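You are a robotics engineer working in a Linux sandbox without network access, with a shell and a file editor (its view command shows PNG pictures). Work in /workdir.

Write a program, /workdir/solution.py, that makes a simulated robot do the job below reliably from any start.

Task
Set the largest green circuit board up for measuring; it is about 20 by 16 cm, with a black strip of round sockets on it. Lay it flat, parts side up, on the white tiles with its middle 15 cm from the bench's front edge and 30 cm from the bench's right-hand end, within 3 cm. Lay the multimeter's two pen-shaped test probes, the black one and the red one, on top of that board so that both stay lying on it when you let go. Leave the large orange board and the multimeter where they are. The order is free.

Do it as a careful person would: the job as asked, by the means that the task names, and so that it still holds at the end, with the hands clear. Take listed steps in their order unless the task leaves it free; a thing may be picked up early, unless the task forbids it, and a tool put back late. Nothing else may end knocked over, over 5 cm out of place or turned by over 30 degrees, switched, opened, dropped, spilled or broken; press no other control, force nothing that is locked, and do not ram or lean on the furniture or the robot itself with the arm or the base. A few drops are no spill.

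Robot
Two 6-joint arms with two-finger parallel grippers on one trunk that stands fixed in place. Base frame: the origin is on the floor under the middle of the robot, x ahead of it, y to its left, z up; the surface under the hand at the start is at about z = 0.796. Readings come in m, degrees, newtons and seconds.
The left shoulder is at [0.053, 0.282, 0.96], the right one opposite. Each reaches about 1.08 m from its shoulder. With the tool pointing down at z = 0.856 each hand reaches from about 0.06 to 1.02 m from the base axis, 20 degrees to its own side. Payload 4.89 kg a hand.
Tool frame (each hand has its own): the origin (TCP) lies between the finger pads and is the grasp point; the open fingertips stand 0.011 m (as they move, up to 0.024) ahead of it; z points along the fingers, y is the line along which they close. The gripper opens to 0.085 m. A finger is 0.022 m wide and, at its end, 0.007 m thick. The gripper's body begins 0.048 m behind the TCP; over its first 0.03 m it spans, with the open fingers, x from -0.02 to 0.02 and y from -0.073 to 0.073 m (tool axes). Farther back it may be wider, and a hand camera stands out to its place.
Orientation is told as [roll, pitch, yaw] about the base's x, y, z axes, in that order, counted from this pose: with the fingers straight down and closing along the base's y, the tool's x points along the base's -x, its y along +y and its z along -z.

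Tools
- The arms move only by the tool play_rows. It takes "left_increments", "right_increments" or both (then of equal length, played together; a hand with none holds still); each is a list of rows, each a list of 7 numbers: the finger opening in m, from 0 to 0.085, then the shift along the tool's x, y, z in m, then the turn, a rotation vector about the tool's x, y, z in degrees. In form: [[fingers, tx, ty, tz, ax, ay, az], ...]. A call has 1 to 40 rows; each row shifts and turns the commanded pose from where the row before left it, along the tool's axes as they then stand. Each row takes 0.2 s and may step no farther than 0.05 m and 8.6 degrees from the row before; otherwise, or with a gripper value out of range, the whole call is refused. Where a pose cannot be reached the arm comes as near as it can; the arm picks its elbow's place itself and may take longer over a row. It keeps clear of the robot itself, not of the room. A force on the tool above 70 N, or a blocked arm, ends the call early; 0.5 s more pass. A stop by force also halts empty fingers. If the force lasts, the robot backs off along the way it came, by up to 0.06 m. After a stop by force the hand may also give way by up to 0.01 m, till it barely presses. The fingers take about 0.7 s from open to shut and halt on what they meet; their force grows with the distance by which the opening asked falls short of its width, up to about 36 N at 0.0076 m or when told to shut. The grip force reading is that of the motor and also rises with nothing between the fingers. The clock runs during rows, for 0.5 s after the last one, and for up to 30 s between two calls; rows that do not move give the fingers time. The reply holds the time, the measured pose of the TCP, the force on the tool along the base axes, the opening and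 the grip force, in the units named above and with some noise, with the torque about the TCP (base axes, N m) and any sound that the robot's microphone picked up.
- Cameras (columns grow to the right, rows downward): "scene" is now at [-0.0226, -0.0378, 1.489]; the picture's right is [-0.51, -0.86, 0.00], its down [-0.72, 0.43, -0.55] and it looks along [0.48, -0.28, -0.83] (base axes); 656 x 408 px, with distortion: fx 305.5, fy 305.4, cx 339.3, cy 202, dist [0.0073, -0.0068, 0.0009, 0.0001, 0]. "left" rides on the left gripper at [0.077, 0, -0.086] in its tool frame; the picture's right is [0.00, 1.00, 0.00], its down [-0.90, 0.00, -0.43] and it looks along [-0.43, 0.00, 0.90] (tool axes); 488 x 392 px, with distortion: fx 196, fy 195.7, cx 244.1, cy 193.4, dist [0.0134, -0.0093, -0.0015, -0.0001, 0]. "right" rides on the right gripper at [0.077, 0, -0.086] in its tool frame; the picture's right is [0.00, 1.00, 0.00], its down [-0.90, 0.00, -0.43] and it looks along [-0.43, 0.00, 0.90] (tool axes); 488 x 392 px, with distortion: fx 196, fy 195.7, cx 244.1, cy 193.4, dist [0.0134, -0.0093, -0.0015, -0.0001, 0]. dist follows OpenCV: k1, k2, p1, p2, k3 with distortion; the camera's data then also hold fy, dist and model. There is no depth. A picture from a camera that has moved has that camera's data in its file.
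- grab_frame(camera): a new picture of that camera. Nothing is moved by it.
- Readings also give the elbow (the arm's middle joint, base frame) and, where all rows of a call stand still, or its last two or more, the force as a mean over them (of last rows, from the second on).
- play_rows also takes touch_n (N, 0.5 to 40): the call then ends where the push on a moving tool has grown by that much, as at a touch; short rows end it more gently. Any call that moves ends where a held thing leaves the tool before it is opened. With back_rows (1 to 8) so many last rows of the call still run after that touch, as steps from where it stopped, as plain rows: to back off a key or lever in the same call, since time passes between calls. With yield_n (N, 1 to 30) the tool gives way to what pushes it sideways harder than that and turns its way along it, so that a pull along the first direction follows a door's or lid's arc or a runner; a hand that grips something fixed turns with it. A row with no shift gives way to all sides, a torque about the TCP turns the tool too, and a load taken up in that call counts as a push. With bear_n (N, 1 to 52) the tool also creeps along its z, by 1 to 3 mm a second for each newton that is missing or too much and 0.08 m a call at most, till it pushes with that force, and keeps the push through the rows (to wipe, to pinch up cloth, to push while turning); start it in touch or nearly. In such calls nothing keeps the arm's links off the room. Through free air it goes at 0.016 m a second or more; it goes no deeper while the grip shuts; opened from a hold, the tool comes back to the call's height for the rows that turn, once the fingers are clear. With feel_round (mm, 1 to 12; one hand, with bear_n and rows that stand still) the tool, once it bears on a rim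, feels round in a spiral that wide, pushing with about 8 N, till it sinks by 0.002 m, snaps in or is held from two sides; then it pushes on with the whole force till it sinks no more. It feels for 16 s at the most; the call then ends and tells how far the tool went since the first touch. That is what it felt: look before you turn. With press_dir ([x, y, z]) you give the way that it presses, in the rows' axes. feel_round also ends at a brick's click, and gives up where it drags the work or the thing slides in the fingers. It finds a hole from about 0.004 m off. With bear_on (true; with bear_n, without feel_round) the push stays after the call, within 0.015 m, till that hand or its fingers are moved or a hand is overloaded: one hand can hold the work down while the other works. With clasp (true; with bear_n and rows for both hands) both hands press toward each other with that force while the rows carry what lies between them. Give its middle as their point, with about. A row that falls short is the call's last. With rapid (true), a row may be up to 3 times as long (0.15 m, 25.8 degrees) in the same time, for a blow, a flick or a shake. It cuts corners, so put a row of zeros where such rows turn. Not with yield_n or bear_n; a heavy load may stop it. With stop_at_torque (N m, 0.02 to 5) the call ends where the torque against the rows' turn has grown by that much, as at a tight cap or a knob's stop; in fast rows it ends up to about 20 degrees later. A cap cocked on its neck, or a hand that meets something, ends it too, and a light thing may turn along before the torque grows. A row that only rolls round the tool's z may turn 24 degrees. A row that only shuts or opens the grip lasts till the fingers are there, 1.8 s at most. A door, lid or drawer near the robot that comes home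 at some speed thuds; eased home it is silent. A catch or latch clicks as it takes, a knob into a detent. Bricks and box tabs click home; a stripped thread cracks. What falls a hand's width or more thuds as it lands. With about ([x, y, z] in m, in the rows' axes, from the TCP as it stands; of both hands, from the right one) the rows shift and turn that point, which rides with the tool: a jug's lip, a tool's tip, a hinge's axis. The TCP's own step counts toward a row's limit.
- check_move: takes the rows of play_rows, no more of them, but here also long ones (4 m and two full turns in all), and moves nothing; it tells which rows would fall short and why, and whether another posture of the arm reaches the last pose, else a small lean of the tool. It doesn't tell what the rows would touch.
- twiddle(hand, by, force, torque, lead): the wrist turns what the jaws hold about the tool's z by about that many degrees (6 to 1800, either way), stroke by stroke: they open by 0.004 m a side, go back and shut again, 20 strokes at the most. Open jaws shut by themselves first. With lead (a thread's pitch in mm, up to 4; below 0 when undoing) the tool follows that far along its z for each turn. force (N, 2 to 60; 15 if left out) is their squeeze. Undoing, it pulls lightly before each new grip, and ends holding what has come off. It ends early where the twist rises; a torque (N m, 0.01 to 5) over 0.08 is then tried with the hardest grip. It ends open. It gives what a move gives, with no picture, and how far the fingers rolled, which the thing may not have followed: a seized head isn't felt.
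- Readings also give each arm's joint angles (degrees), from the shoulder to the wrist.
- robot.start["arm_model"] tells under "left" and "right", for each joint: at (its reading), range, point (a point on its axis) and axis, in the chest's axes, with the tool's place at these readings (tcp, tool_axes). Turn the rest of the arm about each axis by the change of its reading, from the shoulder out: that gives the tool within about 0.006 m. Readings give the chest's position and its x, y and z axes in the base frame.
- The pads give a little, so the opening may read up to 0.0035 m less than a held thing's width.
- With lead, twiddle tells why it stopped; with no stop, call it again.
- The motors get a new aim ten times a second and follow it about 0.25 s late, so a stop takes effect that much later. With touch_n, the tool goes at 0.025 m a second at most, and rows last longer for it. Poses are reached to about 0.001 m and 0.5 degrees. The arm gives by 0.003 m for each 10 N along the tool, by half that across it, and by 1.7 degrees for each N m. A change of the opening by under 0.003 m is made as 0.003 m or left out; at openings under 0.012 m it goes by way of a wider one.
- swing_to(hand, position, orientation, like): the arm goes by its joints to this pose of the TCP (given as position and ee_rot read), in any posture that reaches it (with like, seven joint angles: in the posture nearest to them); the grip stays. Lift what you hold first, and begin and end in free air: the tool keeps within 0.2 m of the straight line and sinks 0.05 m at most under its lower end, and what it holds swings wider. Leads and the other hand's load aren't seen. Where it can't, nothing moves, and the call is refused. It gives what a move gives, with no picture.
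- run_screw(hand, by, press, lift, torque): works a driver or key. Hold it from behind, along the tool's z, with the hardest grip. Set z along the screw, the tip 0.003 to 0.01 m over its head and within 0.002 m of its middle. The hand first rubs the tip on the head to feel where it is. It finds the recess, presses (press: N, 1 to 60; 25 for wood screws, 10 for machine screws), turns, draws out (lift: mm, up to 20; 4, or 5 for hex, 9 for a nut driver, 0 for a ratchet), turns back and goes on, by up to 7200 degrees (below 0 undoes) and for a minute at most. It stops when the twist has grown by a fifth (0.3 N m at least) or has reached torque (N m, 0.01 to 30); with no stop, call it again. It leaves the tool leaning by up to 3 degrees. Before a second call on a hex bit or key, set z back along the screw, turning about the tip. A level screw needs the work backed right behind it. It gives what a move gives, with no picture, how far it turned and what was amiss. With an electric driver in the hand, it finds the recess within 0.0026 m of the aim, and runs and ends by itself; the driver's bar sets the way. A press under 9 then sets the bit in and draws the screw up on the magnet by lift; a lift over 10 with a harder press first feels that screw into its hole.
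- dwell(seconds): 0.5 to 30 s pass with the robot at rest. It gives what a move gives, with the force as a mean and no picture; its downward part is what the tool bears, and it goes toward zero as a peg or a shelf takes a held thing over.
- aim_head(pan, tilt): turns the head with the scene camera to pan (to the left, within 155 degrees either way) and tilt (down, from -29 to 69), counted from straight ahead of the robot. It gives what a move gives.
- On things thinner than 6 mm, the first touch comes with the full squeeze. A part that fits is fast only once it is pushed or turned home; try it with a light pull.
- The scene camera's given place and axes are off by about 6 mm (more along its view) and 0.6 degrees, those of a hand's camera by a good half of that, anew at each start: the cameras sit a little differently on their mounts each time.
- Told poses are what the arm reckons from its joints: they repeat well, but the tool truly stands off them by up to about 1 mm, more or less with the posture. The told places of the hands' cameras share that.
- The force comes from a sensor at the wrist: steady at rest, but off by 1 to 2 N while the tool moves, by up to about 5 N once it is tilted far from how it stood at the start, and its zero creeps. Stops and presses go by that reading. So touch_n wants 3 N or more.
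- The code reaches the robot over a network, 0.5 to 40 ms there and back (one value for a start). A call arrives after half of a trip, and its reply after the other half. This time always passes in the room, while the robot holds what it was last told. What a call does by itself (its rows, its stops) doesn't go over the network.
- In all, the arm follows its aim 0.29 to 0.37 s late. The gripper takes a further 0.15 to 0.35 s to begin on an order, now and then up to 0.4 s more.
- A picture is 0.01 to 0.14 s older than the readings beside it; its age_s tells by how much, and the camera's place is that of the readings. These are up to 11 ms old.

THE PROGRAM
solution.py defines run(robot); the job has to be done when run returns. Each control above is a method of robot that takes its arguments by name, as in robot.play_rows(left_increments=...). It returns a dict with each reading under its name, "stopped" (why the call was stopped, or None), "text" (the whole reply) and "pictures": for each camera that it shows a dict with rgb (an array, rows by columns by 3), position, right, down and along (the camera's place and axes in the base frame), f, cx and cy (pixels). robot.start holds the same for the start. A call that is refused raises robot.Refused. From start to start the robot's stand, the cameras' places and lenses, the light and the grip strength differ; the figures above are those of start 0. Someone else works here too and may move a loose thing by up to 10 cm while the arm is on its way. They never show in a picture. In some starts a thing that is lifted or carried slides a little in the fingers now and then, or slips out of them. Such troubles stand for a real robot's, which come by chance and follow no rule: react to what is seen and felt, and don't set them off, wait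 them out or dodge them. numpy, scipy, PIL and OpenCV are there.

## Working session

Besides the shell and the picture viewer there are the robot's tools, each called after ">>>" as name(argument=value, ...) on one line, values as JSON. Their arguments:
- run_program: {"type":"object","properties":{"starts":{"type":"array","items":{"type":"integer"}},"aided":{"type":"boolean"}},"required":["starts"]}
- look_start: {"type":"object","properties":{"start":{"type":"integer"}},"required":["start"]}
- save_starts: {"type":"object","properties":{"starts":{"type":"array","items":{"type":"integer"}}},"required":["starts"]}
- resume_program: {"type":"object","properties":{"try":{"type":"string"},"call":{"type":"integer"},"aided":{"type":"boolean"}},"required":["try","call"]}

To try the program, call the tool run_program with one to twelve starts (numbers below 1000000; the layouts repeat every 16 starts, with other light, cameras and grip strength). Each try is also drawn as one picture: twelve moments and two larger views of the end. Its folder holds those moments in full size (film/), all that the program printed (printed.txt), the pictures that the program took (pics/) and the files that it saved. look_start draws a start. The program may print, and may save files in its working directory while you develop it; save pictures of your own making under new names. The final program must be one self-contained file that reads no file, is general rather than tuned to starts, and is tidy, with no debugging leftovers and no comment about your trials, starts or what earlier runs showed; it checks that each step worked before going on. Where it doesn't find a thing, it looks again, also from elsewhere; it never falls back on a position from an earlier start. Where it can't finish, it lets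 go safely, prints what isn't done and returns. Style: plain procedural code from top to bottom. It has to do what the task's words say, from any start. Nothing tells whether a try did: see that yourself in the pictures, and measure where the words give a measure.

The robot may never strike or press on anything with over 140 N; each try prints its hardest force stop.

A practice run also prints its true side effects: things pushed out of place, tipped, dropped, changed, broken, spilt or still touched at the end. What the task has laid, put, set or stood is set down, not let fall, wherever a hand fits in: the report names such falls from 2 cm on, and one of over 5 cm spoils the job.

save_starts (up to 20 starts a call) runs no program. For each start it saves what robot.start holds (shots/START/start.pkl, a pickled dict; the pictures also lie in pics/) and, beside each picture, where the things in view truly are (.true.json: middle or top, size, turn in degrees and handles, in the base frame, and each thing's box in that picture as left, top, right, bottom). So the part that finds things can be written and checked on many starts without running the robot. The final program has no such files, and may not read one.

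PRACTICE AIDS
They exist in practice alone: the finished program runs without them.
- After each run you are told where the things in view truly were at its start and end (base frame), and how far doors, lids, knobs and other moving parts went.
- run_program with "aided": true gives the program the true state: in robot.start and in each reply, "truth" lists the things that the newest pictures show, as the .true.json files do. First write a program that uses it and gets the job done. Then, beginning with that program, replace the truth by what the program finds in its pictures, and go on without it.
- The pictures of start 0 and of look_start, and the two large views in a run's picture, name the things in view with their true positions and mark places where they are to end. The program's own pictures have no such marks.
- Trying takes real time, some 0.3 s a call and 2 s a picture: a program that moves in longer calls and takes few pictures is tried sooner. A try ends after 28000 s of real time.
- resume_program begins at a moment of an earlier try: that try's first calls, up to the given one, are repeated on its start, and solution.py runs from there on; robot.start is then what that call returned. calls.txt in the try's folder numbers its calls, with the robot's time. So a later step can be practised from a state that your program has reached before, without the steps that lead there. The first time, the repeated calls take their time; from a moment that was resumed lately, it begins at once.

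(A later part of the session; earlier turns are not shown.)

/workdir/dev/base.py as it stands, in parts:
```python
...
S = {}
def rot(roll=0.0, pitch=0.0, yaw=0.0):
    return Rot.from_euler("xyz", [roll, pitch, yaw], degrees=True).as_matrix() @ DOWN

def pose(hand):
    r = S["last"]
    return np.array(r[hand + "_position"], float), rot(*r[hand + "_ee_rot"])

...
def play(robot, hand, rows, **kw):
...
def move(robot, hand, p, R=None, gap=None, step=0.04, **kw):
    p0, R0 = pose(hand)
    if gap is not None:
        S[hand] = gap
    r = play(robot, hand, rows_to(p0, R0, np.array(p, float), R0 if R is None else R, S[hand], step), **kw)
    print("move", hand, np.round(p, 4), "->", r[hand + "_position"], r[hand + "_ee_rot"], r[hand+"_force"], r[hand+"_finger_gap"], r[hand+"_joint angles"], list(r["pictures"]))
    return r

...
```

>>> run_program(starts=[5], aided=true)

```text
start 5: the program ran to its end; ended at 22 s after 25 calls; force stops 0; side effects: none; picture: runs/004_start5/film.png
truly, at the start (base frame, m): green main board middle [0.95, 0.03, 0.834], turned -93.0 degrees; tiled bench top [0.838, 0.355, 0.796], turned -90.0 degrees; black test probe middle [0.683, 0.101, 0.802], turned 91.0 degrees; red test probe middle [0.719, 0.086, 0.802], turned 87.0 degrees; multimeter range dial middle [0.813, -0.303, 0.838], turned to 0.0 degrees (shut -120.0, open 80.0); cream power strip middle [0.859, 0.403, 0.813], turned -147.0 degrees; black test lead middle [0.688, -0.208, 0.799]; multimeter zero knob middle [0.837, -0.346, 0.838], turned to -60.0 degrees (shut -90.0, open 90.0); blue test lead middle [0.715, -0.213, 0.799]; blue rag middle [0.779, 0.53, 0.81], its own corners [[0.81, 0.592, 0.797], [0.895, 0.474, 0.817], [0.792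, 0.505, 0.834], [0.676, 0.636, 0.8]], 27% lying open; soldering iron cord middle [0.723, 0.552, 0.805]; soldering iron plug middle [0.912, 0.433, 0.823], turned -147.0 degrees; green multimeter middle [0.851, -0.32, 0.819], turned -96.0 degrees; small hammer middle [0.974, 0.351, 0.804], turned -89.0 degrees; desoldering pump plunger middle [0.939, -0.261, 0.817], slid to -0.0 (shut 0.0, open 0.085); solder spool middle [0.921, -0.146, 0.822], turned -65.0 degrees
truly, at the end (base frame, m): green main board middle [0.95, 0.03, 0.834], turned -93.0 degrees; black test probe middle [0.683, 0.101, 0.802], turned 91.0 degrees; red test probe middle [0.719, 0.086, 0.802], turned 87.0 degrees; orange power board middle [0.955, 0.039, 0.812], turned -92.0 degrees; solder spool middle [0.921, -0.146, 0.822], turned -65.0 degrees; blue test lead middle [0.715, -0.213, 0.799]; black and yellow screwdriver middle [1.008, -0.193, 0.811], turned -3.0 degrees; black test lead middle [0.688, -0.208, 0.799]; flat black remote middle [1.064, -0.113, 0.82], turned -101.0 degrees; red long-nose pliers handle middle [1.013, -0.176, 0.805], turned to 18.0 degrees (shut 0.0, open 18.0); small dark green board middle [1.086, 0.104, 0.808], turned -96.0 degrees; round remote key middle [1.059, -0.138, 0.829], slid to -0.0 (shut 0.0, open 0.001); green input board middle [1.099, -0.08, 0.819], turned -122.0 degrees; multimeter range dial middle [0.813, -0.303, 0.838], turned to 0.0 degrees (shut -120.0, open 80.0); red long-nose pliers middle [1.017, -0.213, 0.805], turned -14.0 degrees; multimeter zero knob middle [0.837, -0.346, 0.838], turned to -60.0 degrees (shut -90.0, open 90.0)
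truly, parts that move: multimeter range dial turns from -120 (shut) to 80 (open) degrees: 0 at the start, 0 to 0 on the way, 0 at the end; multimeter zero knob turns from -90 (shut) to 90 (open) degrees: -60 at the start, -60 to -60 on the way, -60 at the end; desoldering pump plunger slides from 0 (shut) to 85 (open) mm: -0 at the start, -0 to -0 on the way, -0 at the end; red long-nose pliers handle turns from 0 (shut) to 18 (open) degrees: 18 at the start, 18 to 18 on the way, 18 at the end; multimeter needle turns from -3 (shut) to 96 (open) degrees: -0 at the start, -0 to -0 on the way, -0 at the end; round remote key slides from 0 (shut) to 1 (open) mm: -0 at the start, -0 to -0 on the way, -0 at the end; blue remote key slides from 0 (shut) to 1 (open) mm: -0 at the start, -0 to -0 on the way, -0 at the end; yellow remote key slides from 0 (shut) to 1 (open) mm: -0 at the start, -0 to -0 on the way, -0 at the end
move left [0.7  0.15 1.  ] -> [0.6992, 0.1502, 0.9998] [-0.3, 0.1, -90.0] [-0.4, 0.4, 0.1] 0.0853 [11.8, 28.2, 0.0, 75.3, 103.3, 90.1, -78.3] []
move left [0.8  0.03 1.  ] -> [0.8006, 0.0307, 1.0007] [0.2, 30.3, -180.0] [-0.2, 0.5, -0.9] 0.0853 [21.6, 38.0, 0.0, 71.9, 138.5, 100.6, -161.1] []
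move left [0.89 0.03 0.96] -> [0.89, 0.03, 0.9601] [0.0, 29.9, -179.9] [-0.3, 0.4, -1.1] 0.0853 [19.3, 51.4, 0.0, 53.8, 133.6, 99.5, -163.0] []
move left [0.92 0.03 0.92] -> [0.9201, 0.03, 0.9199] [0.0, 29.9, -179.9] [0.4, 0.2, -0.9] 0.0853 [18.6, 57.8, 0.0, 47.7, 134.1, 99.2, -163.7] []
move left [0.92 0.03 0.88] -> [0.9198, 0.0298, 0.8806] [0.0, 30.0, -179.9] [0.2, -0.1, -0.8] 0.0853 [18.6, 59.8, 0.0, 49.8, 138.3, 99.2, -163.7] []
move left [0.92 0.09 0.88] -> [0.9202, 0.0905, 0.88] [0.1, 30.1, -179.9] [0.2, -0.1, -0.6] 0.0853 [14.5, 55.9, 0.0, 57.8, 143.0, 97.1, -167.3] []
move left [ 0.92 -0.03  0.88] -> [0.9194, -0.0301, 0.8794] [-0.1, 29.9, 179.8] [0.2, 0.4, -1.0] 0.0853 [22.5, 65.3, 0.0, 38.8, 132.1, 101.0, -160.5] []
move left [ 0.87 -0.03  0.88] -> [0.8699, -0.0299, 0.8797] [0.0, 30.2, -180.0] [0.3, -0.1, -0.7] 0.0853 [23.8, 57.7, 0.0, 54.1, 139.8, 101.7, -159.1] []
move left [0.87 0.09 0.88] -> [0.8706, 0.0901, 0.8806] [0.0, 30.2, -179.9] [0.2, 0.1, -1.0] 0.0853 [15.5, 49.7, 0.0, 69.9, 148.8, 97.8, -166.4] []
move left [0.87 0.03 0.88] -> [0.87, 0.0302, 0.8797] [0.0, 29.7, 179.6] [0.3, 0.4, -1.1] 0.0853 [19.7, 53.2, 0.0, 62.8, 144.3, 99.4, -163.1] []
move left [0.97 0.03 0.88] -> [0.9695, 0.0308, 0.8806] [-0.3, 39.8, 180.0] [-0.1, 0.2, -0.9] 0.0853 [18.3, 66.4, 0.0, 42.3, 146.9, 101.9, -165.7] []
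move left [0.87 0.03 0.86] -> [0.8701, 0.0301, 0.859] [0.6, 55.2, -179.3] [0.6, -0.2, -1.7] 0.0853 [21.9, 58.6, 0.0, 73.7, 185.5, 107.8, -166.7] []
move left [0.82 0.03 0.86] -> [0.8205, 0.0294, 0.8603] [-0.4, 60.1, 179.4] [0.5, -0.5, -1.8] 0.0853 [23.9, 56.5, 0.0, 83.1, 197.5, 110.4, -167.8] []
```

```bash
cd /workdir; python3 -c "
import cv2,numpy as np,pickle
ims=[pickle.load(open(f'runs/004_start5/b{i}.pkl','rb'))[0]['rgb'][::-1,::-1,::-1][:,:,:] for i in range(12)]
ims=[np.ascontiguousarray(i[::-1,::-1]) for i in ims]
cv2.imwrite('/tmp/z.png',np.vstack([np.hstack(ims[i:i+3]) for i in range(0,12,3)]))
"
```

```text
(no output)
```

View /tmp/z.png

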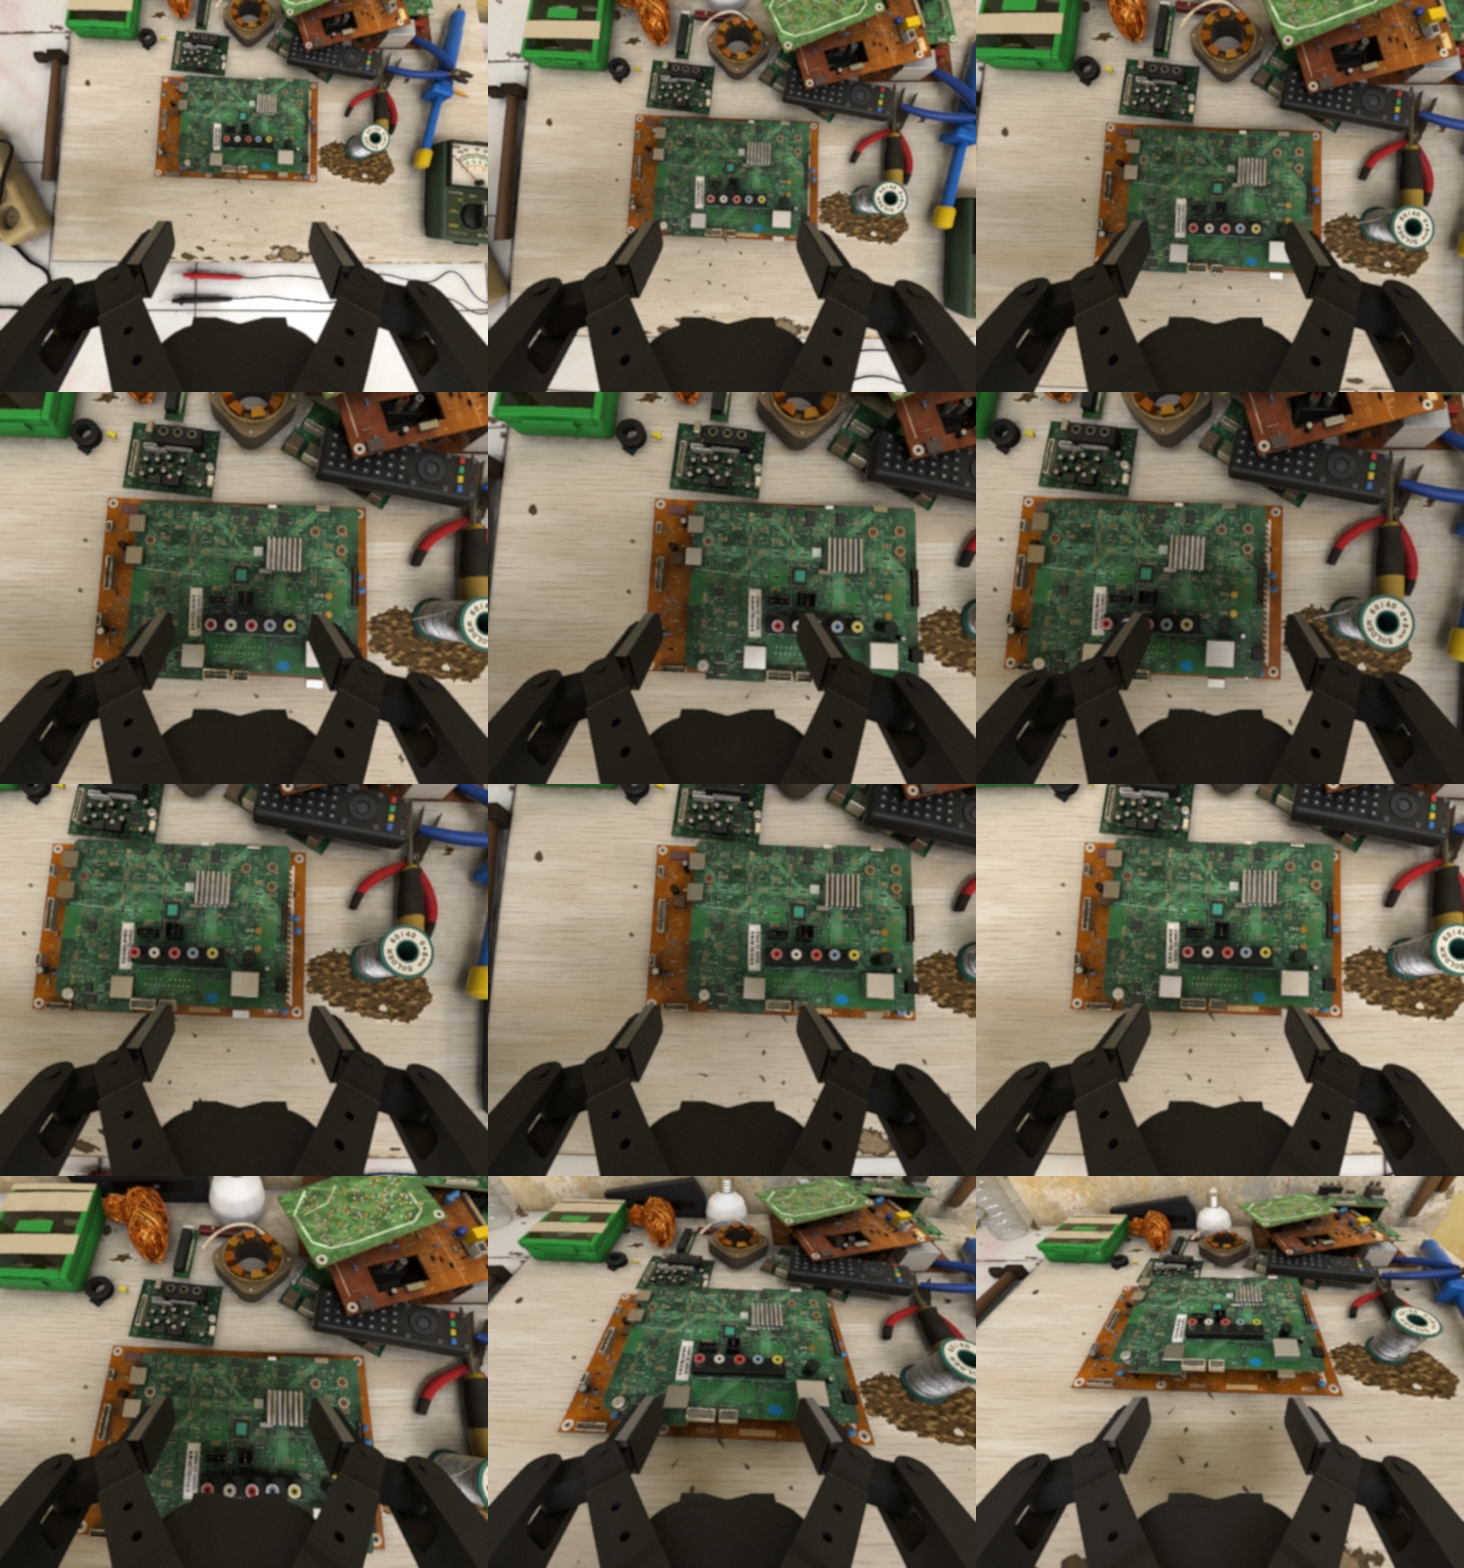

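```bash
cd /workdir; cat > dev/cam.py <<'E'
import numpy as np, cv2, pickle
def project(pic, P):
    P=np.asarray(P,float)
    d=P-pic['position']
    z=d@pic['along']; x=d@pic['right']/z; y=d@pic['down']/z
    k1,k2,p1,p2,k3=pic.get('dist',np.zeros(5))
    r2=x*x+y*y; k=1+r2*(k1+r2*(k2+r2*k3))
    u=x*k+2*p1*x*y+p2*(r2+2*x*x); v=y*k+p1*(r2+2*y*y)+2*p2*x*y
    return np.stack([u*pic['f']+pic['cx'], v*pic.get('fy',pic['f'])+pic['cy']],-1)
def ortho(pic,c,yaw,z,w,h,res):
    # columns along (cos yaw, sin yaw); rows along 90 deg clockwise of it
    a=np.radians(yaw); ex=np.array([np.cos(a),np.sin(a),0]); ey=np.array([np.sin(a),-np.cos(a),0])
    U,V=np.meshgrid((np.arange(w)-(w-1)/2)*res,(np.arange(h)-(h-1)/2)*res)
    P=np.array([c[0],c[1],z])+U[...,None]*ex+V[...,None]*ey
    uv=project(pic,P).astype(np.float32)
    return cv2.remap(pic['rgb'],uv[...,0],uv[...,1],cv2.INTER_CUBIC),uv
E
cat > dev/hm.py <<'E'
import sys; sys.path.insert(0,'dev')
from cam import *
pics=[pickle.load(open(f'runs/004_start5/b{i}.pkl','rb'))[0] for i in range(12)]
c=(0.95,0.03)
fm=np.ones((392,488),np.uint8)
cv2.fillPoly(fm,[np.array([[0,290],[60,265],[120,255],[155,215],[180,220],[175,260],[160,310],[320,310],[305,255],[305,218],[332,215],[370,255],[430,265],[488,285],[488,392],[0,392]])],0)
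zs=np.arange(0.815,0.852,0.001); res=0.0005; w,h=440,360
costs=[];means=[]
for z in zs:
    I=[];W=[]
    for i in range(2,12):
        o,uv=ortho(pics[i],c,-93,z,w,h,res)
        m=cv2.remap(fm,uv[...,0],uv[...,1],cv2.INTER_NEAREST).astype(np.float32)
        o=o.astype(np.float32); I.append(o);W.append(m)
    I=np.array(I);W=np.array(W)[...,None]
    N=np.array([(i-cv2.GaussianBlur(i,(0,0),8)) for i in I])
    mu=(N*W).sum(0)/W.sum(0).clip(1)
    var=(np.abs(N-mu)*W).sum((0,3))/W.sum(0)[...,0].clip(1)
    costs.append(cv2.GaussianBlur(var,(0,0),3)); means.append((I[:8]*W[:8]).sum(0)/W[:8].sum(0).clip(1))
costs=np.array(costs); k=costs.argmin(0); means=np.array(means)
H=zs[k]
print(np.median(H[100:150,100:200]))
img=np.take_along_axis(means,k[None,...,None],0)[0].astype(np.uint8)[...,::-1]
hm=cv2.applyColorMap((np.clip((H-0.820)/0.028,0,1)*255).astype(np.uint8),cv2.COLORMAP_TURBO)
out=[]
for a in (np.clip(img*1.4,0,255).astype(np.uint8),hm):
    a=cv2.resize(a,None,fx=2.5,fy=2.5,interpolation=cv2.INTER_CUBIC)
    for u in range(-100,101,20):
        x=int(550+u*5); cv2.line(a,(x,0),(x,12),(255,255,255),1); cv2.putText(a,str(u),(x-12,26),0,0.45,(255,255,255),1)
    for v in range(-80,81,20):
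        y=int(450-v*5); cv2.line(a,(0,y),(12,y),(255,255,255),1); cv2.putText(a,str(v),(14,y+4),0,0.45,(255,255,255),1)
    out.append(a)
cv2.imwrite('/tmp/z.png',out[0]);cv2.imwrite('/tmp/z2.png',out[1]); np.save('dev/H.npy',H)
E
python3 dev/hm.py
```

```text
0.827
```

View /tmp/z.png

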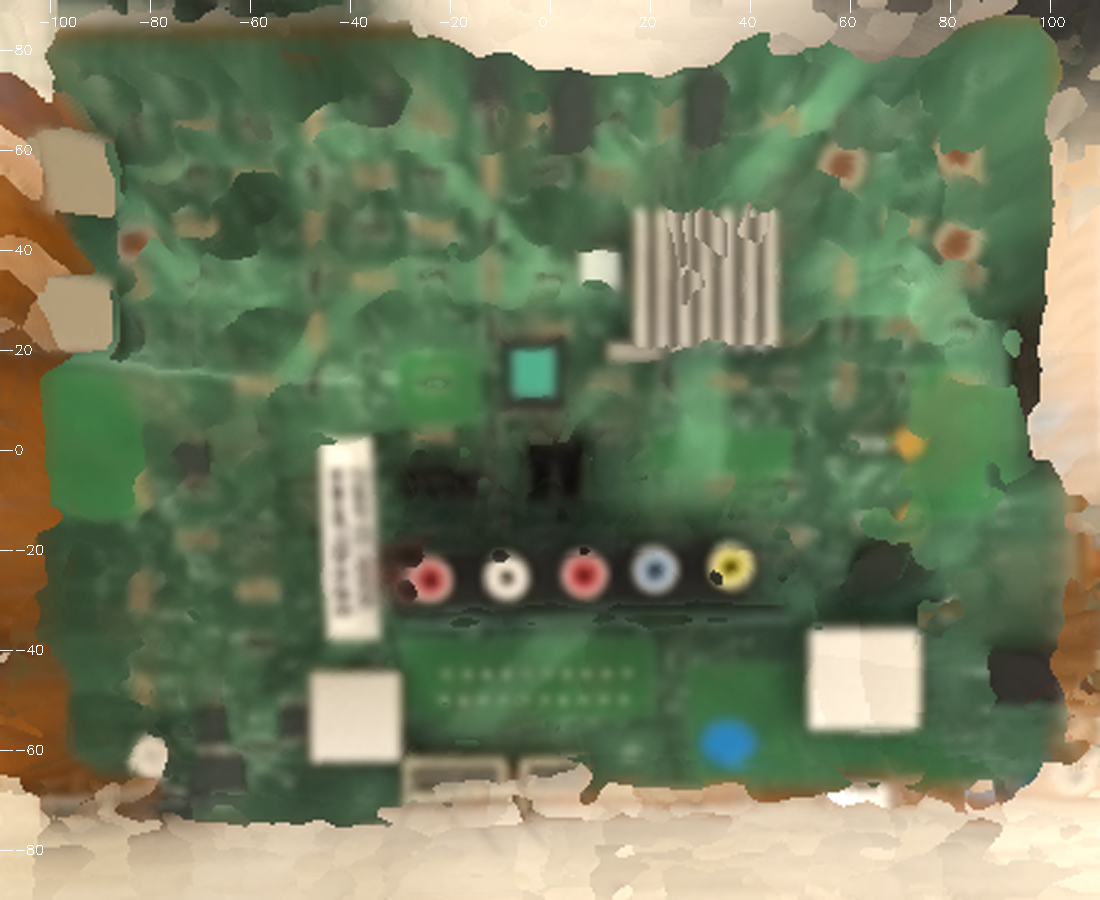

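View /tmp/z2.png

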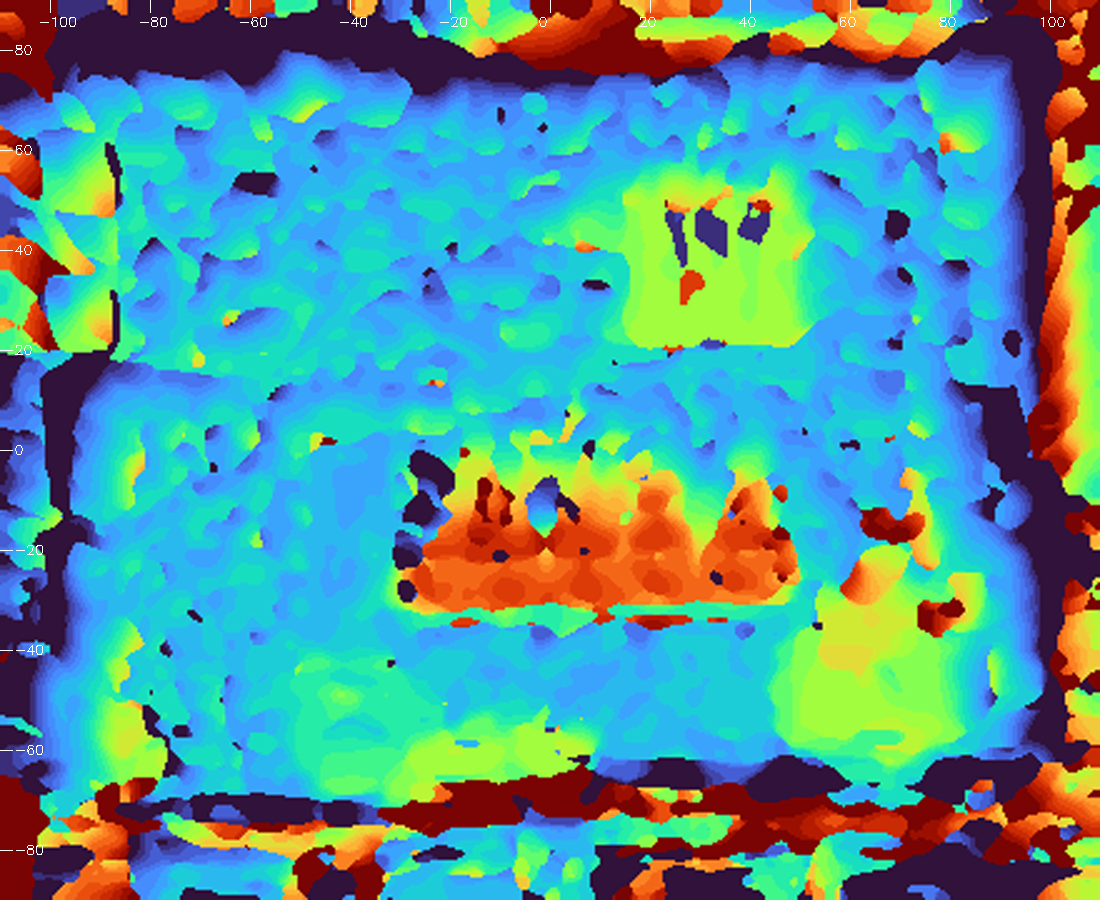

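```bash
cd /workdir; cat > dev/t.py <<'E'
import sys; sys.path.insert(0,'dev')
from cam import *
pics=[pickle.load(open(f'runs/004_start5/b{i}.pkl','rb'))[0] for i in [3,8,10,11]]
pics2=[pickle.load(open(f'runs/002_start4/a{i}.pkl','rb'))[0] for i in [3,4]]
out=[]
for p,c in [(p,(0.925,0.025)) for p in pics]+[(p,(0.975,0.025)) for p in pics2]:
    o,_=ortho(p,c,-90.4,0.835,1200,240,0.000125*1)
    o=(255*(o/255.)**0.5).astype(np.uint8)[...,::-1].copy()
    for u in range(-70,71,10):
        x=int(600+u*8); cv2.line(o,(x,0),(x,12),(255,255,255),1); cv2.putText(o,str(u),(x-12,26),0,0.45,(255,255,255),1)
    out.append(o)
cv2.imwrite('/tmp/z.png',np.vstack(out))
E
python3 dev/t.py
```

```text
(no output)
```

View /tmp/z.png

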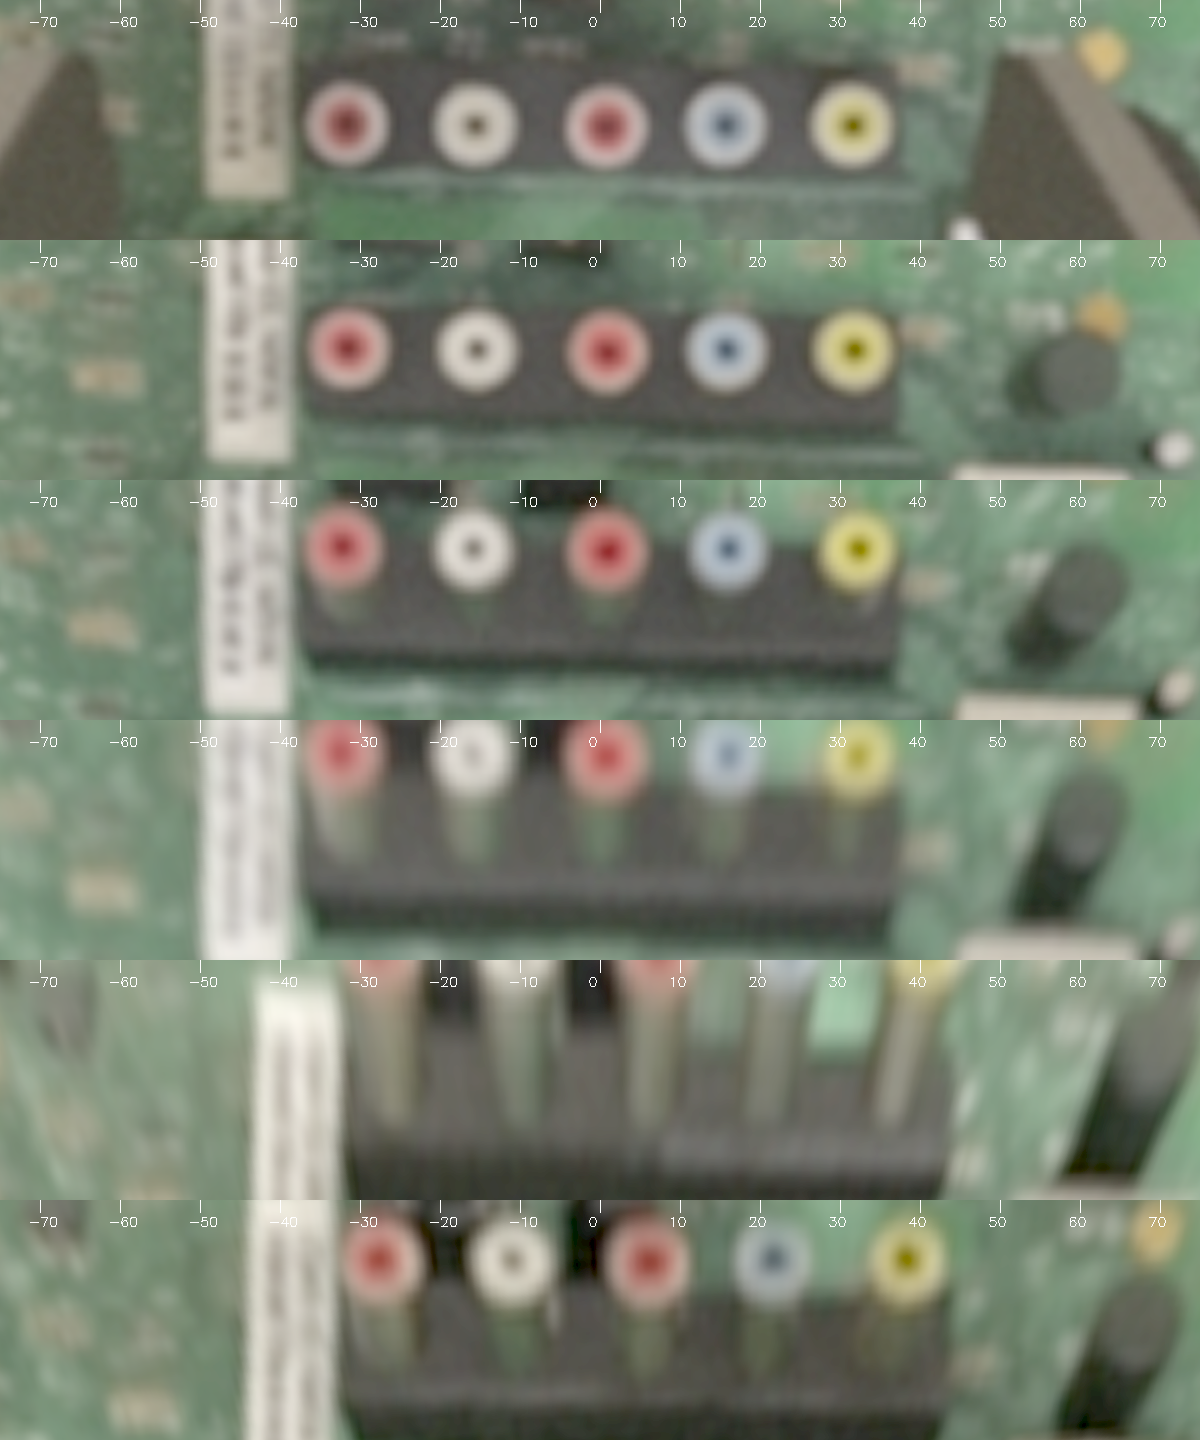

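```bash
cd /workdir; cat >> dev/base.py <<'E'

def lean(pitch, yaw=0, roll=0):
    return Rot.from_euler("xyz", [roll, -pitch, yaw], degrees=True).as_matrix() @ rot(0, 0, 180)

def truth(r):
    t = r["truth"]
    return {x["name"]: x for x in (t["things"] if isinstance(t, dict) else t)}

def tell(robot, cam, name, names=("green main board", "black test probe", "red test probe", "orange power board")):
    r = robot.grab_frame(camera=cam)
    pickle.dump((r["pictures"][cam], r.get("truth")), open(name + ".pkl", "wb"))
    T = truth(r)
    for n in names:
        if n in T: print("   ", name, n, T[n]["centre"], T[n]["yaw"], T[n]["tilt"], T[n]["foot_top_z"])
    return T

def grip(robot, hand, gap, n=1):
    S[hand] = gap
    r = play(robot, hand, [[gap, 0, 0, 0, 0, 0, 0]] * n)
    print("grip", gap, r[hand + "_finger_gap"], r[hand + "_finger_force"], r[hand + "_force"], r[hand+"_torque"], r[hand + "_position"], r["time_s"])
    return r
E
cat dev/base.py > solution.py; cat >> solution.py <<'E'

def run(robot):
    S["last"] = robot.start; S["left"] = S["right"] = 0.085
    T = truth(robot.start)
    b = np.array(T["green main board"]["centre"])
    top = T["tiled bench"]["top"]
    goal = np.array([top[0]-0.288, top[1]-0.44])
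    move(robot, "right", [goal[0]-0.05, goal[1]-0.2, 1.05], rot(0,0,0)); tell(robot, "right", "r0")
    move(robot, "right", [0.45, -0.55, 1.1], rot(0,0,0)); tell(robot, "right", "r1")
    move(robot, "left", [0.6, 0.15, 1.0], rot(0,0,-90))
    move(robot, "left", [b[0]-0.1, b[1], 0.95], lean(30)); tell(robot, "left", "b0")
    s = b + [-0.0255, -0.005, 0]
    move(robot, "left", [s[0]-0.01, s[1], 0.87], lean(30)); tell(robot, "left", "b1")
    move(robot, "left", [s[0]-0.001, s[1], 0.852], lean(30))
    move(robot, "left", [s[0]-0.001, s[1], 0.835], lean(30), step=0.001, touch_n=3); tell(robot, "left", "b2")
    print(S["last"]["text"])
    p, R = pose("left")
    move(robot, "left", p + [0, 0, 0.005], lean(30))
    grip(robot, "left", 0.0); grip(robot, "left", 0.0, 3); tell(robot, "left", "b3")
    p, R = pose("left")
    move(robot, "left", p + [0, 0, 0.02], lean(30), step=0.005); grip(robot, "left", 0.0, 3); tell(robot, "left", "b4")
    g = np.array([goal[0]-0.0265, goal[1]-0.005, p[2]+0.02])
    move(robot, "left", [p[0]-0.18, p[1], p[2]+0.02], lean(30), step=0.02); tell(robot, "left", "b5")
    move(robot, "left", g, lean(30), step=0.02); tell(robot, "left", "b6")
    move(robot, "left", g - [0, 0, 0.04], lean(30), step=0.01); grip(robot, "left", 0.0, 3)
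    move(robot, "left", g - [0, 0, 0.06], lean(30), step=0.001, touch_n=3); tell(robot, "left", "b7")
    grip(robot, "left", 0.085)
    p, R = pose("left")
    move(robot, "left", p + [-0.02, 0, 0.05], lean(30), step=0.02); tell(robot, "left", "b8")
    move(robot, "left", p + [0, 0, 0.15], lean(30)); tell(robot, "left", "b9")
E
```

```text
(no output)
```

>>> run_program(starts=[1], aided=true)

```text
start 1: the program ran to its end; ended at 39 s after 32 calls; force stops 0; side effects: none; picture: runs/005_start1/film.png
truly, at the start (base frame, m): green main board middle [1.0, 0.03, 0.834], turned -93.0 degrees; tiled bench top [0.888, 0.355, 0.796], turned -90.0 degrees; black test probe middle [0.733, 0.101, 0.802], turned 91.0 degrees; red test probe middle [0.769, 0.086, 0.802], turned 87.0 degrees; black test lead middle [0.738, -0.208, 0.799]; blue test lead middle [0.765, -0.213, 0.799]; multimeter range dial middle [0.863, -0.303, 0.838], turned to 0.0 degrees (shut -120.0, open 80.0); multimeter zero knob middle [0.887, -0.346, 0.838], turned to -60.0 degrees (shut -90.0, open 90.0); green multimeter middle [0.901, -0.32, 0.819], turned -96.0 degrees
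truly, at the end (base frame, m): green main board middle [0.6, -0.084, 0.805], turned -93.0 degrees; black test probe middle [0.733, 0.101, 0.802], turned 91.0 degrees; red test probe middle [0.769, 0.086, 0.802], turned 87.0 degrees; black test lead middle [0.738, -0.208, 0.799]; blue test lead middle [0.765, -0.213, 0.799]; multimeter range dial middle [0.863, -0.303, 0.838], turned to 0.0 degrees (shut -120.0, open 80.0); phone middle [0.628, -0.838, 0.849], turned -31.0 degrees; multimeter zero knob middle [0.887, -0.346, 0.838], turned to -60.0 degrees (shut -90.0, open 90.0); green multimeter middle [0.901, -0.32, 0.819], turned -96.0 degrees
truly, parts that move: multimeter range dial turns from -120 (shut) to 80 (open) degrees: 0 at the start, 0 to 0 on the way, 0 at the end; multimeter zero knob turns from -90 (shut) to 90 (open) degrees: -60 at the start, -60 to -60 on the way, -60 at the end; red long-nose pliers handle turns from 0 (shut) to 18 (open) degrees: 18 at the start, 18 to 18 on the way, 18 at the end; desoldering pump plunger slides from 0 (shut) to 85 (open) mm: -0 at the start, -0 to -0 on the way, -0 at the end; round remote key slides from 0 (shut) to 1 (open) mm: -0 at the start, -0 to -0 on the way, -0 at the end; blue remote key slides from 0 (shut) to 1 (open) mm: -0 at the start, -0 to -0 on the way, -0 at the end; yellow remote key slides from 0 (shut) to 1 (open) mm: -0 at the start, -0 to -0 on the way, -0 at the end; green remote key slides from 0 (shut) to 1 (open) mm: -0 at the start, -0 to -0 on the way, -0 at the end
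    b4 orange power board [1.005, 0.039, 0.812] -92.0 0 [0.8, 0.825]
move left [0.7936 0.0257 0.8674] -> [0.7936, 0.0248, 0.8682] [0.0, 29.8, -179.7] [0.8, 0.2, -1.9] 0.076 [22.3, 46.2, 0.0, 78.5, 152.6, 101.0, -160.1] []
    b5 green main board [0.821, 0.031, 0.855] -92.0 0 [0.845, 0.865]
    b5 black test probe [0.733, 0.101, 0.802] 91.0 2 [0.793, 0.811]
    b5 red test probe [0.769, 0.086, 0.802] 87.0 2 [0.793, 0.811]
    b5 orange power board [1.005, 0.039, 0.812] -92.0 0 [0.8, 0.825]
move left [ 0.5735 -0.09    0.8674] -> [0.5732, -0.0895, 0.8669] [0.0, 29.9, 179.8] [0.7, 0.8, -1.8] 0.076 [40.3, 36.1, 0.0, 96.9, 156.7, 108.8, -143.8] []
    b6 green main board [0.6, -0.083, 0.854] -93.0 0 [0.844, 0.864]
    b6 black test probe [0.733, 0.101, 0.802] 91.0 2 [0.793, 0.811]
    b6 red test probe [0.769, 0.086, 0.802] 87.0 2 [0.793, 0.811]
move left [ 0.5735 -0.09    0.8274] -> [0.5736, -0.0902, 0.8278] [0.1, 30.3, -179.6] [0.3, 0.8, -2.0] 0.076 [40.5, 40.0, 0.0, 97.5, 161.5, 109.2, -143.3] []
grip 0.0 0.076 20.3 [0.7, 0.9, -2.1] [-0.13, 0.07, -0.08] [0.5736, -0.0902, 0.8278] 32.0
stopped stopped in row 12 (left hand): the force on the tool changed by as much as was asked; the commanded pose now lies on the row's line, as far along as the tool got
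move left [ 0.5735 -0.09    0.8074] -> [0.5729, -0.0901, 0.8186] [0.3, 30.3, 180.0] [0.7, -0.1, 0.0] 0.076 [40.4, 40.9, 0.0, 97.9, 163.0, 108.9, -143.8] []
    b7 green main board [0.6, -0.084, 0.806] -93.0 0 [0.796, 0.815]
    b7 black test probe [0.733, 0.101, 0.802] 91.0 2 [0.793, 0.811]
    b7 red test probe [0.769, 0.086, 0.802] 87.0 2 [0.793, 0.811]
    b7 orange power board [1.005, 0.039, 0.812] -92.0 0 [0.8, 0.825]
grip 0.085 0.0853 0.1 [1.1, -0.2, -0.1] [0.01, 0.1, -0.01] [0.573, -0.0902, 0.8186] 36.3
move left [ 0.553  -0.0902  0.8686] -> [0.553, -0.09, 0.8681] [0.2, 30.0, -179.6] [0.7, 0.3, 0.0] 0.0853 [41.6, 34.7, 0.0, 99.2, 157.2, 109.4, -142.1] []
    b8 green main board [0.6, -0.084, 0.805] -93.0 0 [0.796, 0.815]
    b8 black test probe [0.733, 0.101, 0.802] 91.0 2 [0.793, 0.811]
    b8 red test probe [0.769, 0.086, 0.802] 87.0 2 [0.793, 0.811]
move left [ 0.573  -0.0902  0.9686] -> [0.5721, -0.0904, 0.9692] [0.2, 30.1, 179.9] [0.4, -0.2, -0.6] 0.0853 [40.4, 27.8, 0.0, 92.6, 144.3, 108.7, -143.8] []
    b9 green main board [0.6, -0.084, 0.805] -93.0 0 [0.796, 0.815]
    b9 black test probe [0.733, 0.101, 0.802] 91.0 2 [0.793, 0.811]
    b9 red test probe [0.769, 0.086, 0.802] 87.0 2 [0.793, 0.811]
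```

```bash
cd /workdir; head -62 runs/005_start1/printed.txt | cut -c1-220; cat > dev/mont.py <<'E'
import cv2,numpy as np,pickle,sys
d=sys.argv[1]; names=sys.argv[2:]
ims=[np.ascontiguousarray(pickle.load(open(f'{d}/{n}.pkl','rb'))[0]['rgb'][:,:,::-1]) for n in names]
ims=[cv2.resize(i,(488,392)) if i.shape[:2]!=(392,488) else i for i in ims]
for i,n in zip(ims,names): cv2.putText(i,n,(5,380),0,0.7,(0,255,255),2)
while len(ims)%3: ims.append(ims[0]*0)
cv2.imwrite('/tmp/z.png',np.vstack([np.hstack(ims[i:i+3]) for i in range(0,len(ims),3)]))
E
python3 dev/mont.py runs/005_start1 r0 r1 b0 b2 b3 b4 b6 b8 b9
```

```text
move right [ 0.55  -0.285  1.05 ] -> [0.5503, -0.2849, 1.0502] [0.0, 0.0, 0.0] [0.1, 0.1, -0.2] 0.0853 [0.1, 1.3, 0.0, 102.3, 103.6, 90.0, 0.1] []
    r0 green main board [1.0, 0.03, 0.834] -93.0 0 [0.825, 0.844]
    r0 black test probe [0.733, 0.101, 0.802] 91.0 2 [0.793, 0.811]
    r0 red test probe [0.769, 0.086, 0.802] 87.0 2 [0.793, 0.811]
move right [ 0.45 -0.55  1.1 ] -> [0.45, -0.5502, 1.0996] [0.2, -0.1, 0.0] [0.2, 0.1, -0.3] 0.0853 [-37.6, -13.9, 0.0, 108.4, 94.5, 89.8, -37.6] []
    r1 green main board [1.0, 0.03, 0.834] -93.0 0 [0.825, 0.844]
    r1 black test probe [0.733, 0.101, 0.802] 91.0 2 [0.793, 0.811]
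    r1 red test probe [0.769, 0.086, 0.802] 87.0 2 [0.793, 0.811]
move left [0.6  0.15 1.  ] -> [0.6003, 0.1495, 0.9999] [-0.1, 0.2, -90.1] [0.0, 0.7, 0.0] 0.0853 [13.8, 16.2, 0.0, 92.5, 108.6, 90.1, -76.2] []
move left [0.9  0.03 0.95] -> [0.8998, 0.03, 0.9515] [0.2, 30.0, -179.8] [0.6, -0.1, -0.3] 0.0853 [19.0, 53.1, 0.0, 51.9, 133.8, 99.3, -163.2] []
    b0 green main board [1.0, 0.03, 0.834] -93.0 0 [0.825, 0.844]
    b0 black test probe [0.733, 0.101, 0.802] 91.0 2 [0.793, 0.811]
    b0 red test probe [0.769, 0.086, 0.802] 87.0 2 [0.793, 0.811]
    b0 orange power board [1.005, 0.039, 0.812] -92.0 0 [0.8, 0.825]
move left [0.9645 0.025  0.87  ] -> [0.964, 0.0248, 0.8693] [0.2, 30.0, -180.0] [0.5, 0.5, -0.4] 0.0853 [17.9, 68.6, 0.0, 33.7, 131.2, 98.7, -164.3] []
    b1 green main board [1.0, 0.03, 0.834] -93.0 0 [0.825, 0.844]
    b1 black test probe [0.733, 0.101, 0.802] 91.0 2 [0.793, 0.811]
    b1 red test probe [0.769, 0.086, 0.802] 87.0 2 [0.793, 0.811]
    b1 orange power board [1.005, 0.039, 0.812] -92.0 0 [0.8, 0.825]
move left [0.9735 0.025  0.852 ] -> [0.9741, 0.0251, 0.8524] [-0.3, 30.0, 179.8] [0.9, 0.4, -0.6] 0.0853 [17.8, 72.0, 0.0, 29.4, 130.1, 99.0, -164.6] []
stopped stopped in row 14 (left hand): the force on the tool changed by as much as was asked; the commanded pose now lies on the row's line, as far along as the tool got
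move left [0.9735 0.025  0.835 ] -> [0.9737, 0.0254, 0.8422] [-0.2, 30.0, 179.8] [0.6, -0.1, 0.3] 0.0853 [17.8, 72.4, 0.0, 30.0, 131.2, 98.9, -164.6] []
    b2 green main board [1.0, 0.029, 0.834] -92.0 0 [0.825, 0.844]
    b2 black test probe [0.733, 0.101, 0.802] 91.0 2 [0.793, 0.811]
    b2 red test probe [0.769, 0.086, 0.802] 87.0 2 [0.793, 0.811]
    b2 orange power board [1.005, 0.039, 0.812] -92.0 0 [0.8, 0.825]
time_s: 16.3
left_position: [0.9737, 0.0254, 0.8422]
left_ee_rot: [-0.2, 30.0, 179.8]
left_force: [0.6, -0.1, 0.3]
left_torque: [-0.01, 0.01, 0.01]
left_finger_gap: 0.0853
left_finger_force: 0.1
left_joint angles: [17.8, 72.4, 0.0, 30.0, 131.2, 98.9, -164.6]
left_elbow: [0.444, 0.29, 1.0879]
right_position: [0.4503, -0.5499, 1.0994]
right_ee_rot: [0.0, 0.0, 0.0]
right_force: [0.0, 0.1, -0.4]
right_torque: [-0.02, -0.01, 0.01]
right_finger_gap: 0.0853
right_finger_force: 0.0
right_joint angles: [-37.4, -13.9, 0.0, 108.4, 94.5, 90.0, -37.4]
right_elbow: [-0.0169, -0.353, 1.373]
left joints allow a turn about the tool's z of: [10.0, -340.0]
chest position: [-0.0001, 0.0, 0.9601]
chest axes: [[1.0, 0.0, 0.0], [0.0, 1.0, 0.0], [0.0, 0.0, 1.0]]
head pan, tilt: [-9.2, 35.1]
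stopped in row 14 (left hand): the force on the tool changed by as much as was asked; the commanded pose now lies on the row's line, as far along as the tool got
move left [0.9737 0.0254 0.8472] -> [0.9736, 0.0256, 0.8472] [0.3, 29.9, -179.9] [0.5, 0.1, -0.8] 0.0853 [17.7, 72.0, 0.0, 30.2, 130.9, 98.4, -164.5] []
grip 0.0 0.076 21.3 [1.2, 0.2, -0.7] [0.09, 0.0, -0.05] [0.9736, 0.0256, 0.8474] 19.1
grip 0.0 0.076 21.0 [0.2, 0.9, 0.5] [0.05, 0.11, -0.05] [0.9736, 0.0257, 0.8474] 20.3
    b3 green main board [1.001, 0.032, 0.834] -93.0 0 [0.825, 0.844]
    b3 black test probe [0.733, 0.101, 0.802] 91.0 2 [0.793, 0.811]
    b3 red test probe [0.769, 0.086, 0.802] 87.0 2 [0.793, 0.811]
    b3 orange power board [1.005, 0.039, 0.812] -92.0 0 [0.8, 0.825]
move left [0.9736 0.0257 0.8674] -> [0.9736, 0.0255, 0.8671] [-0.1, 30.3, 179.9] [0.5, 0.8, -2.0] 0.076 [17.8, 70.8, 0.0, 29.8, 129.7, 98.9, -164.6] []
grip 0.0 0.076 21.0 [0.6, 0.9, -2.2] [-0.13, 0.06, -0.09] [0.9737, 0.0256, 0.8671] 23.2
    b4 green main board [1.001, 0.032, 0.854] -93.0 1 [0.844, 0.865]
    b4 black test probe [0.733, 0.101, 0.802] 91.0 2 [0.793, 0.811]
    b4 red test probe [0.769, 0.086, 0.802] 87.0 2 [0.793, 0.811]
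    b4 orange power board [1.005, 0.039, 0.812] -92.0 0 [0.8, 0.825]
move left [0.7936 0.0257 0.8674] -> [0.7936, 0.0248, 0.8682] [0.0, 29.8, -179.7] [0.8, 0.2, -1.9] 0.076 [22.3, 46.2, 0.0, 78.5, 152.6, 101.0, -160.1] []
```

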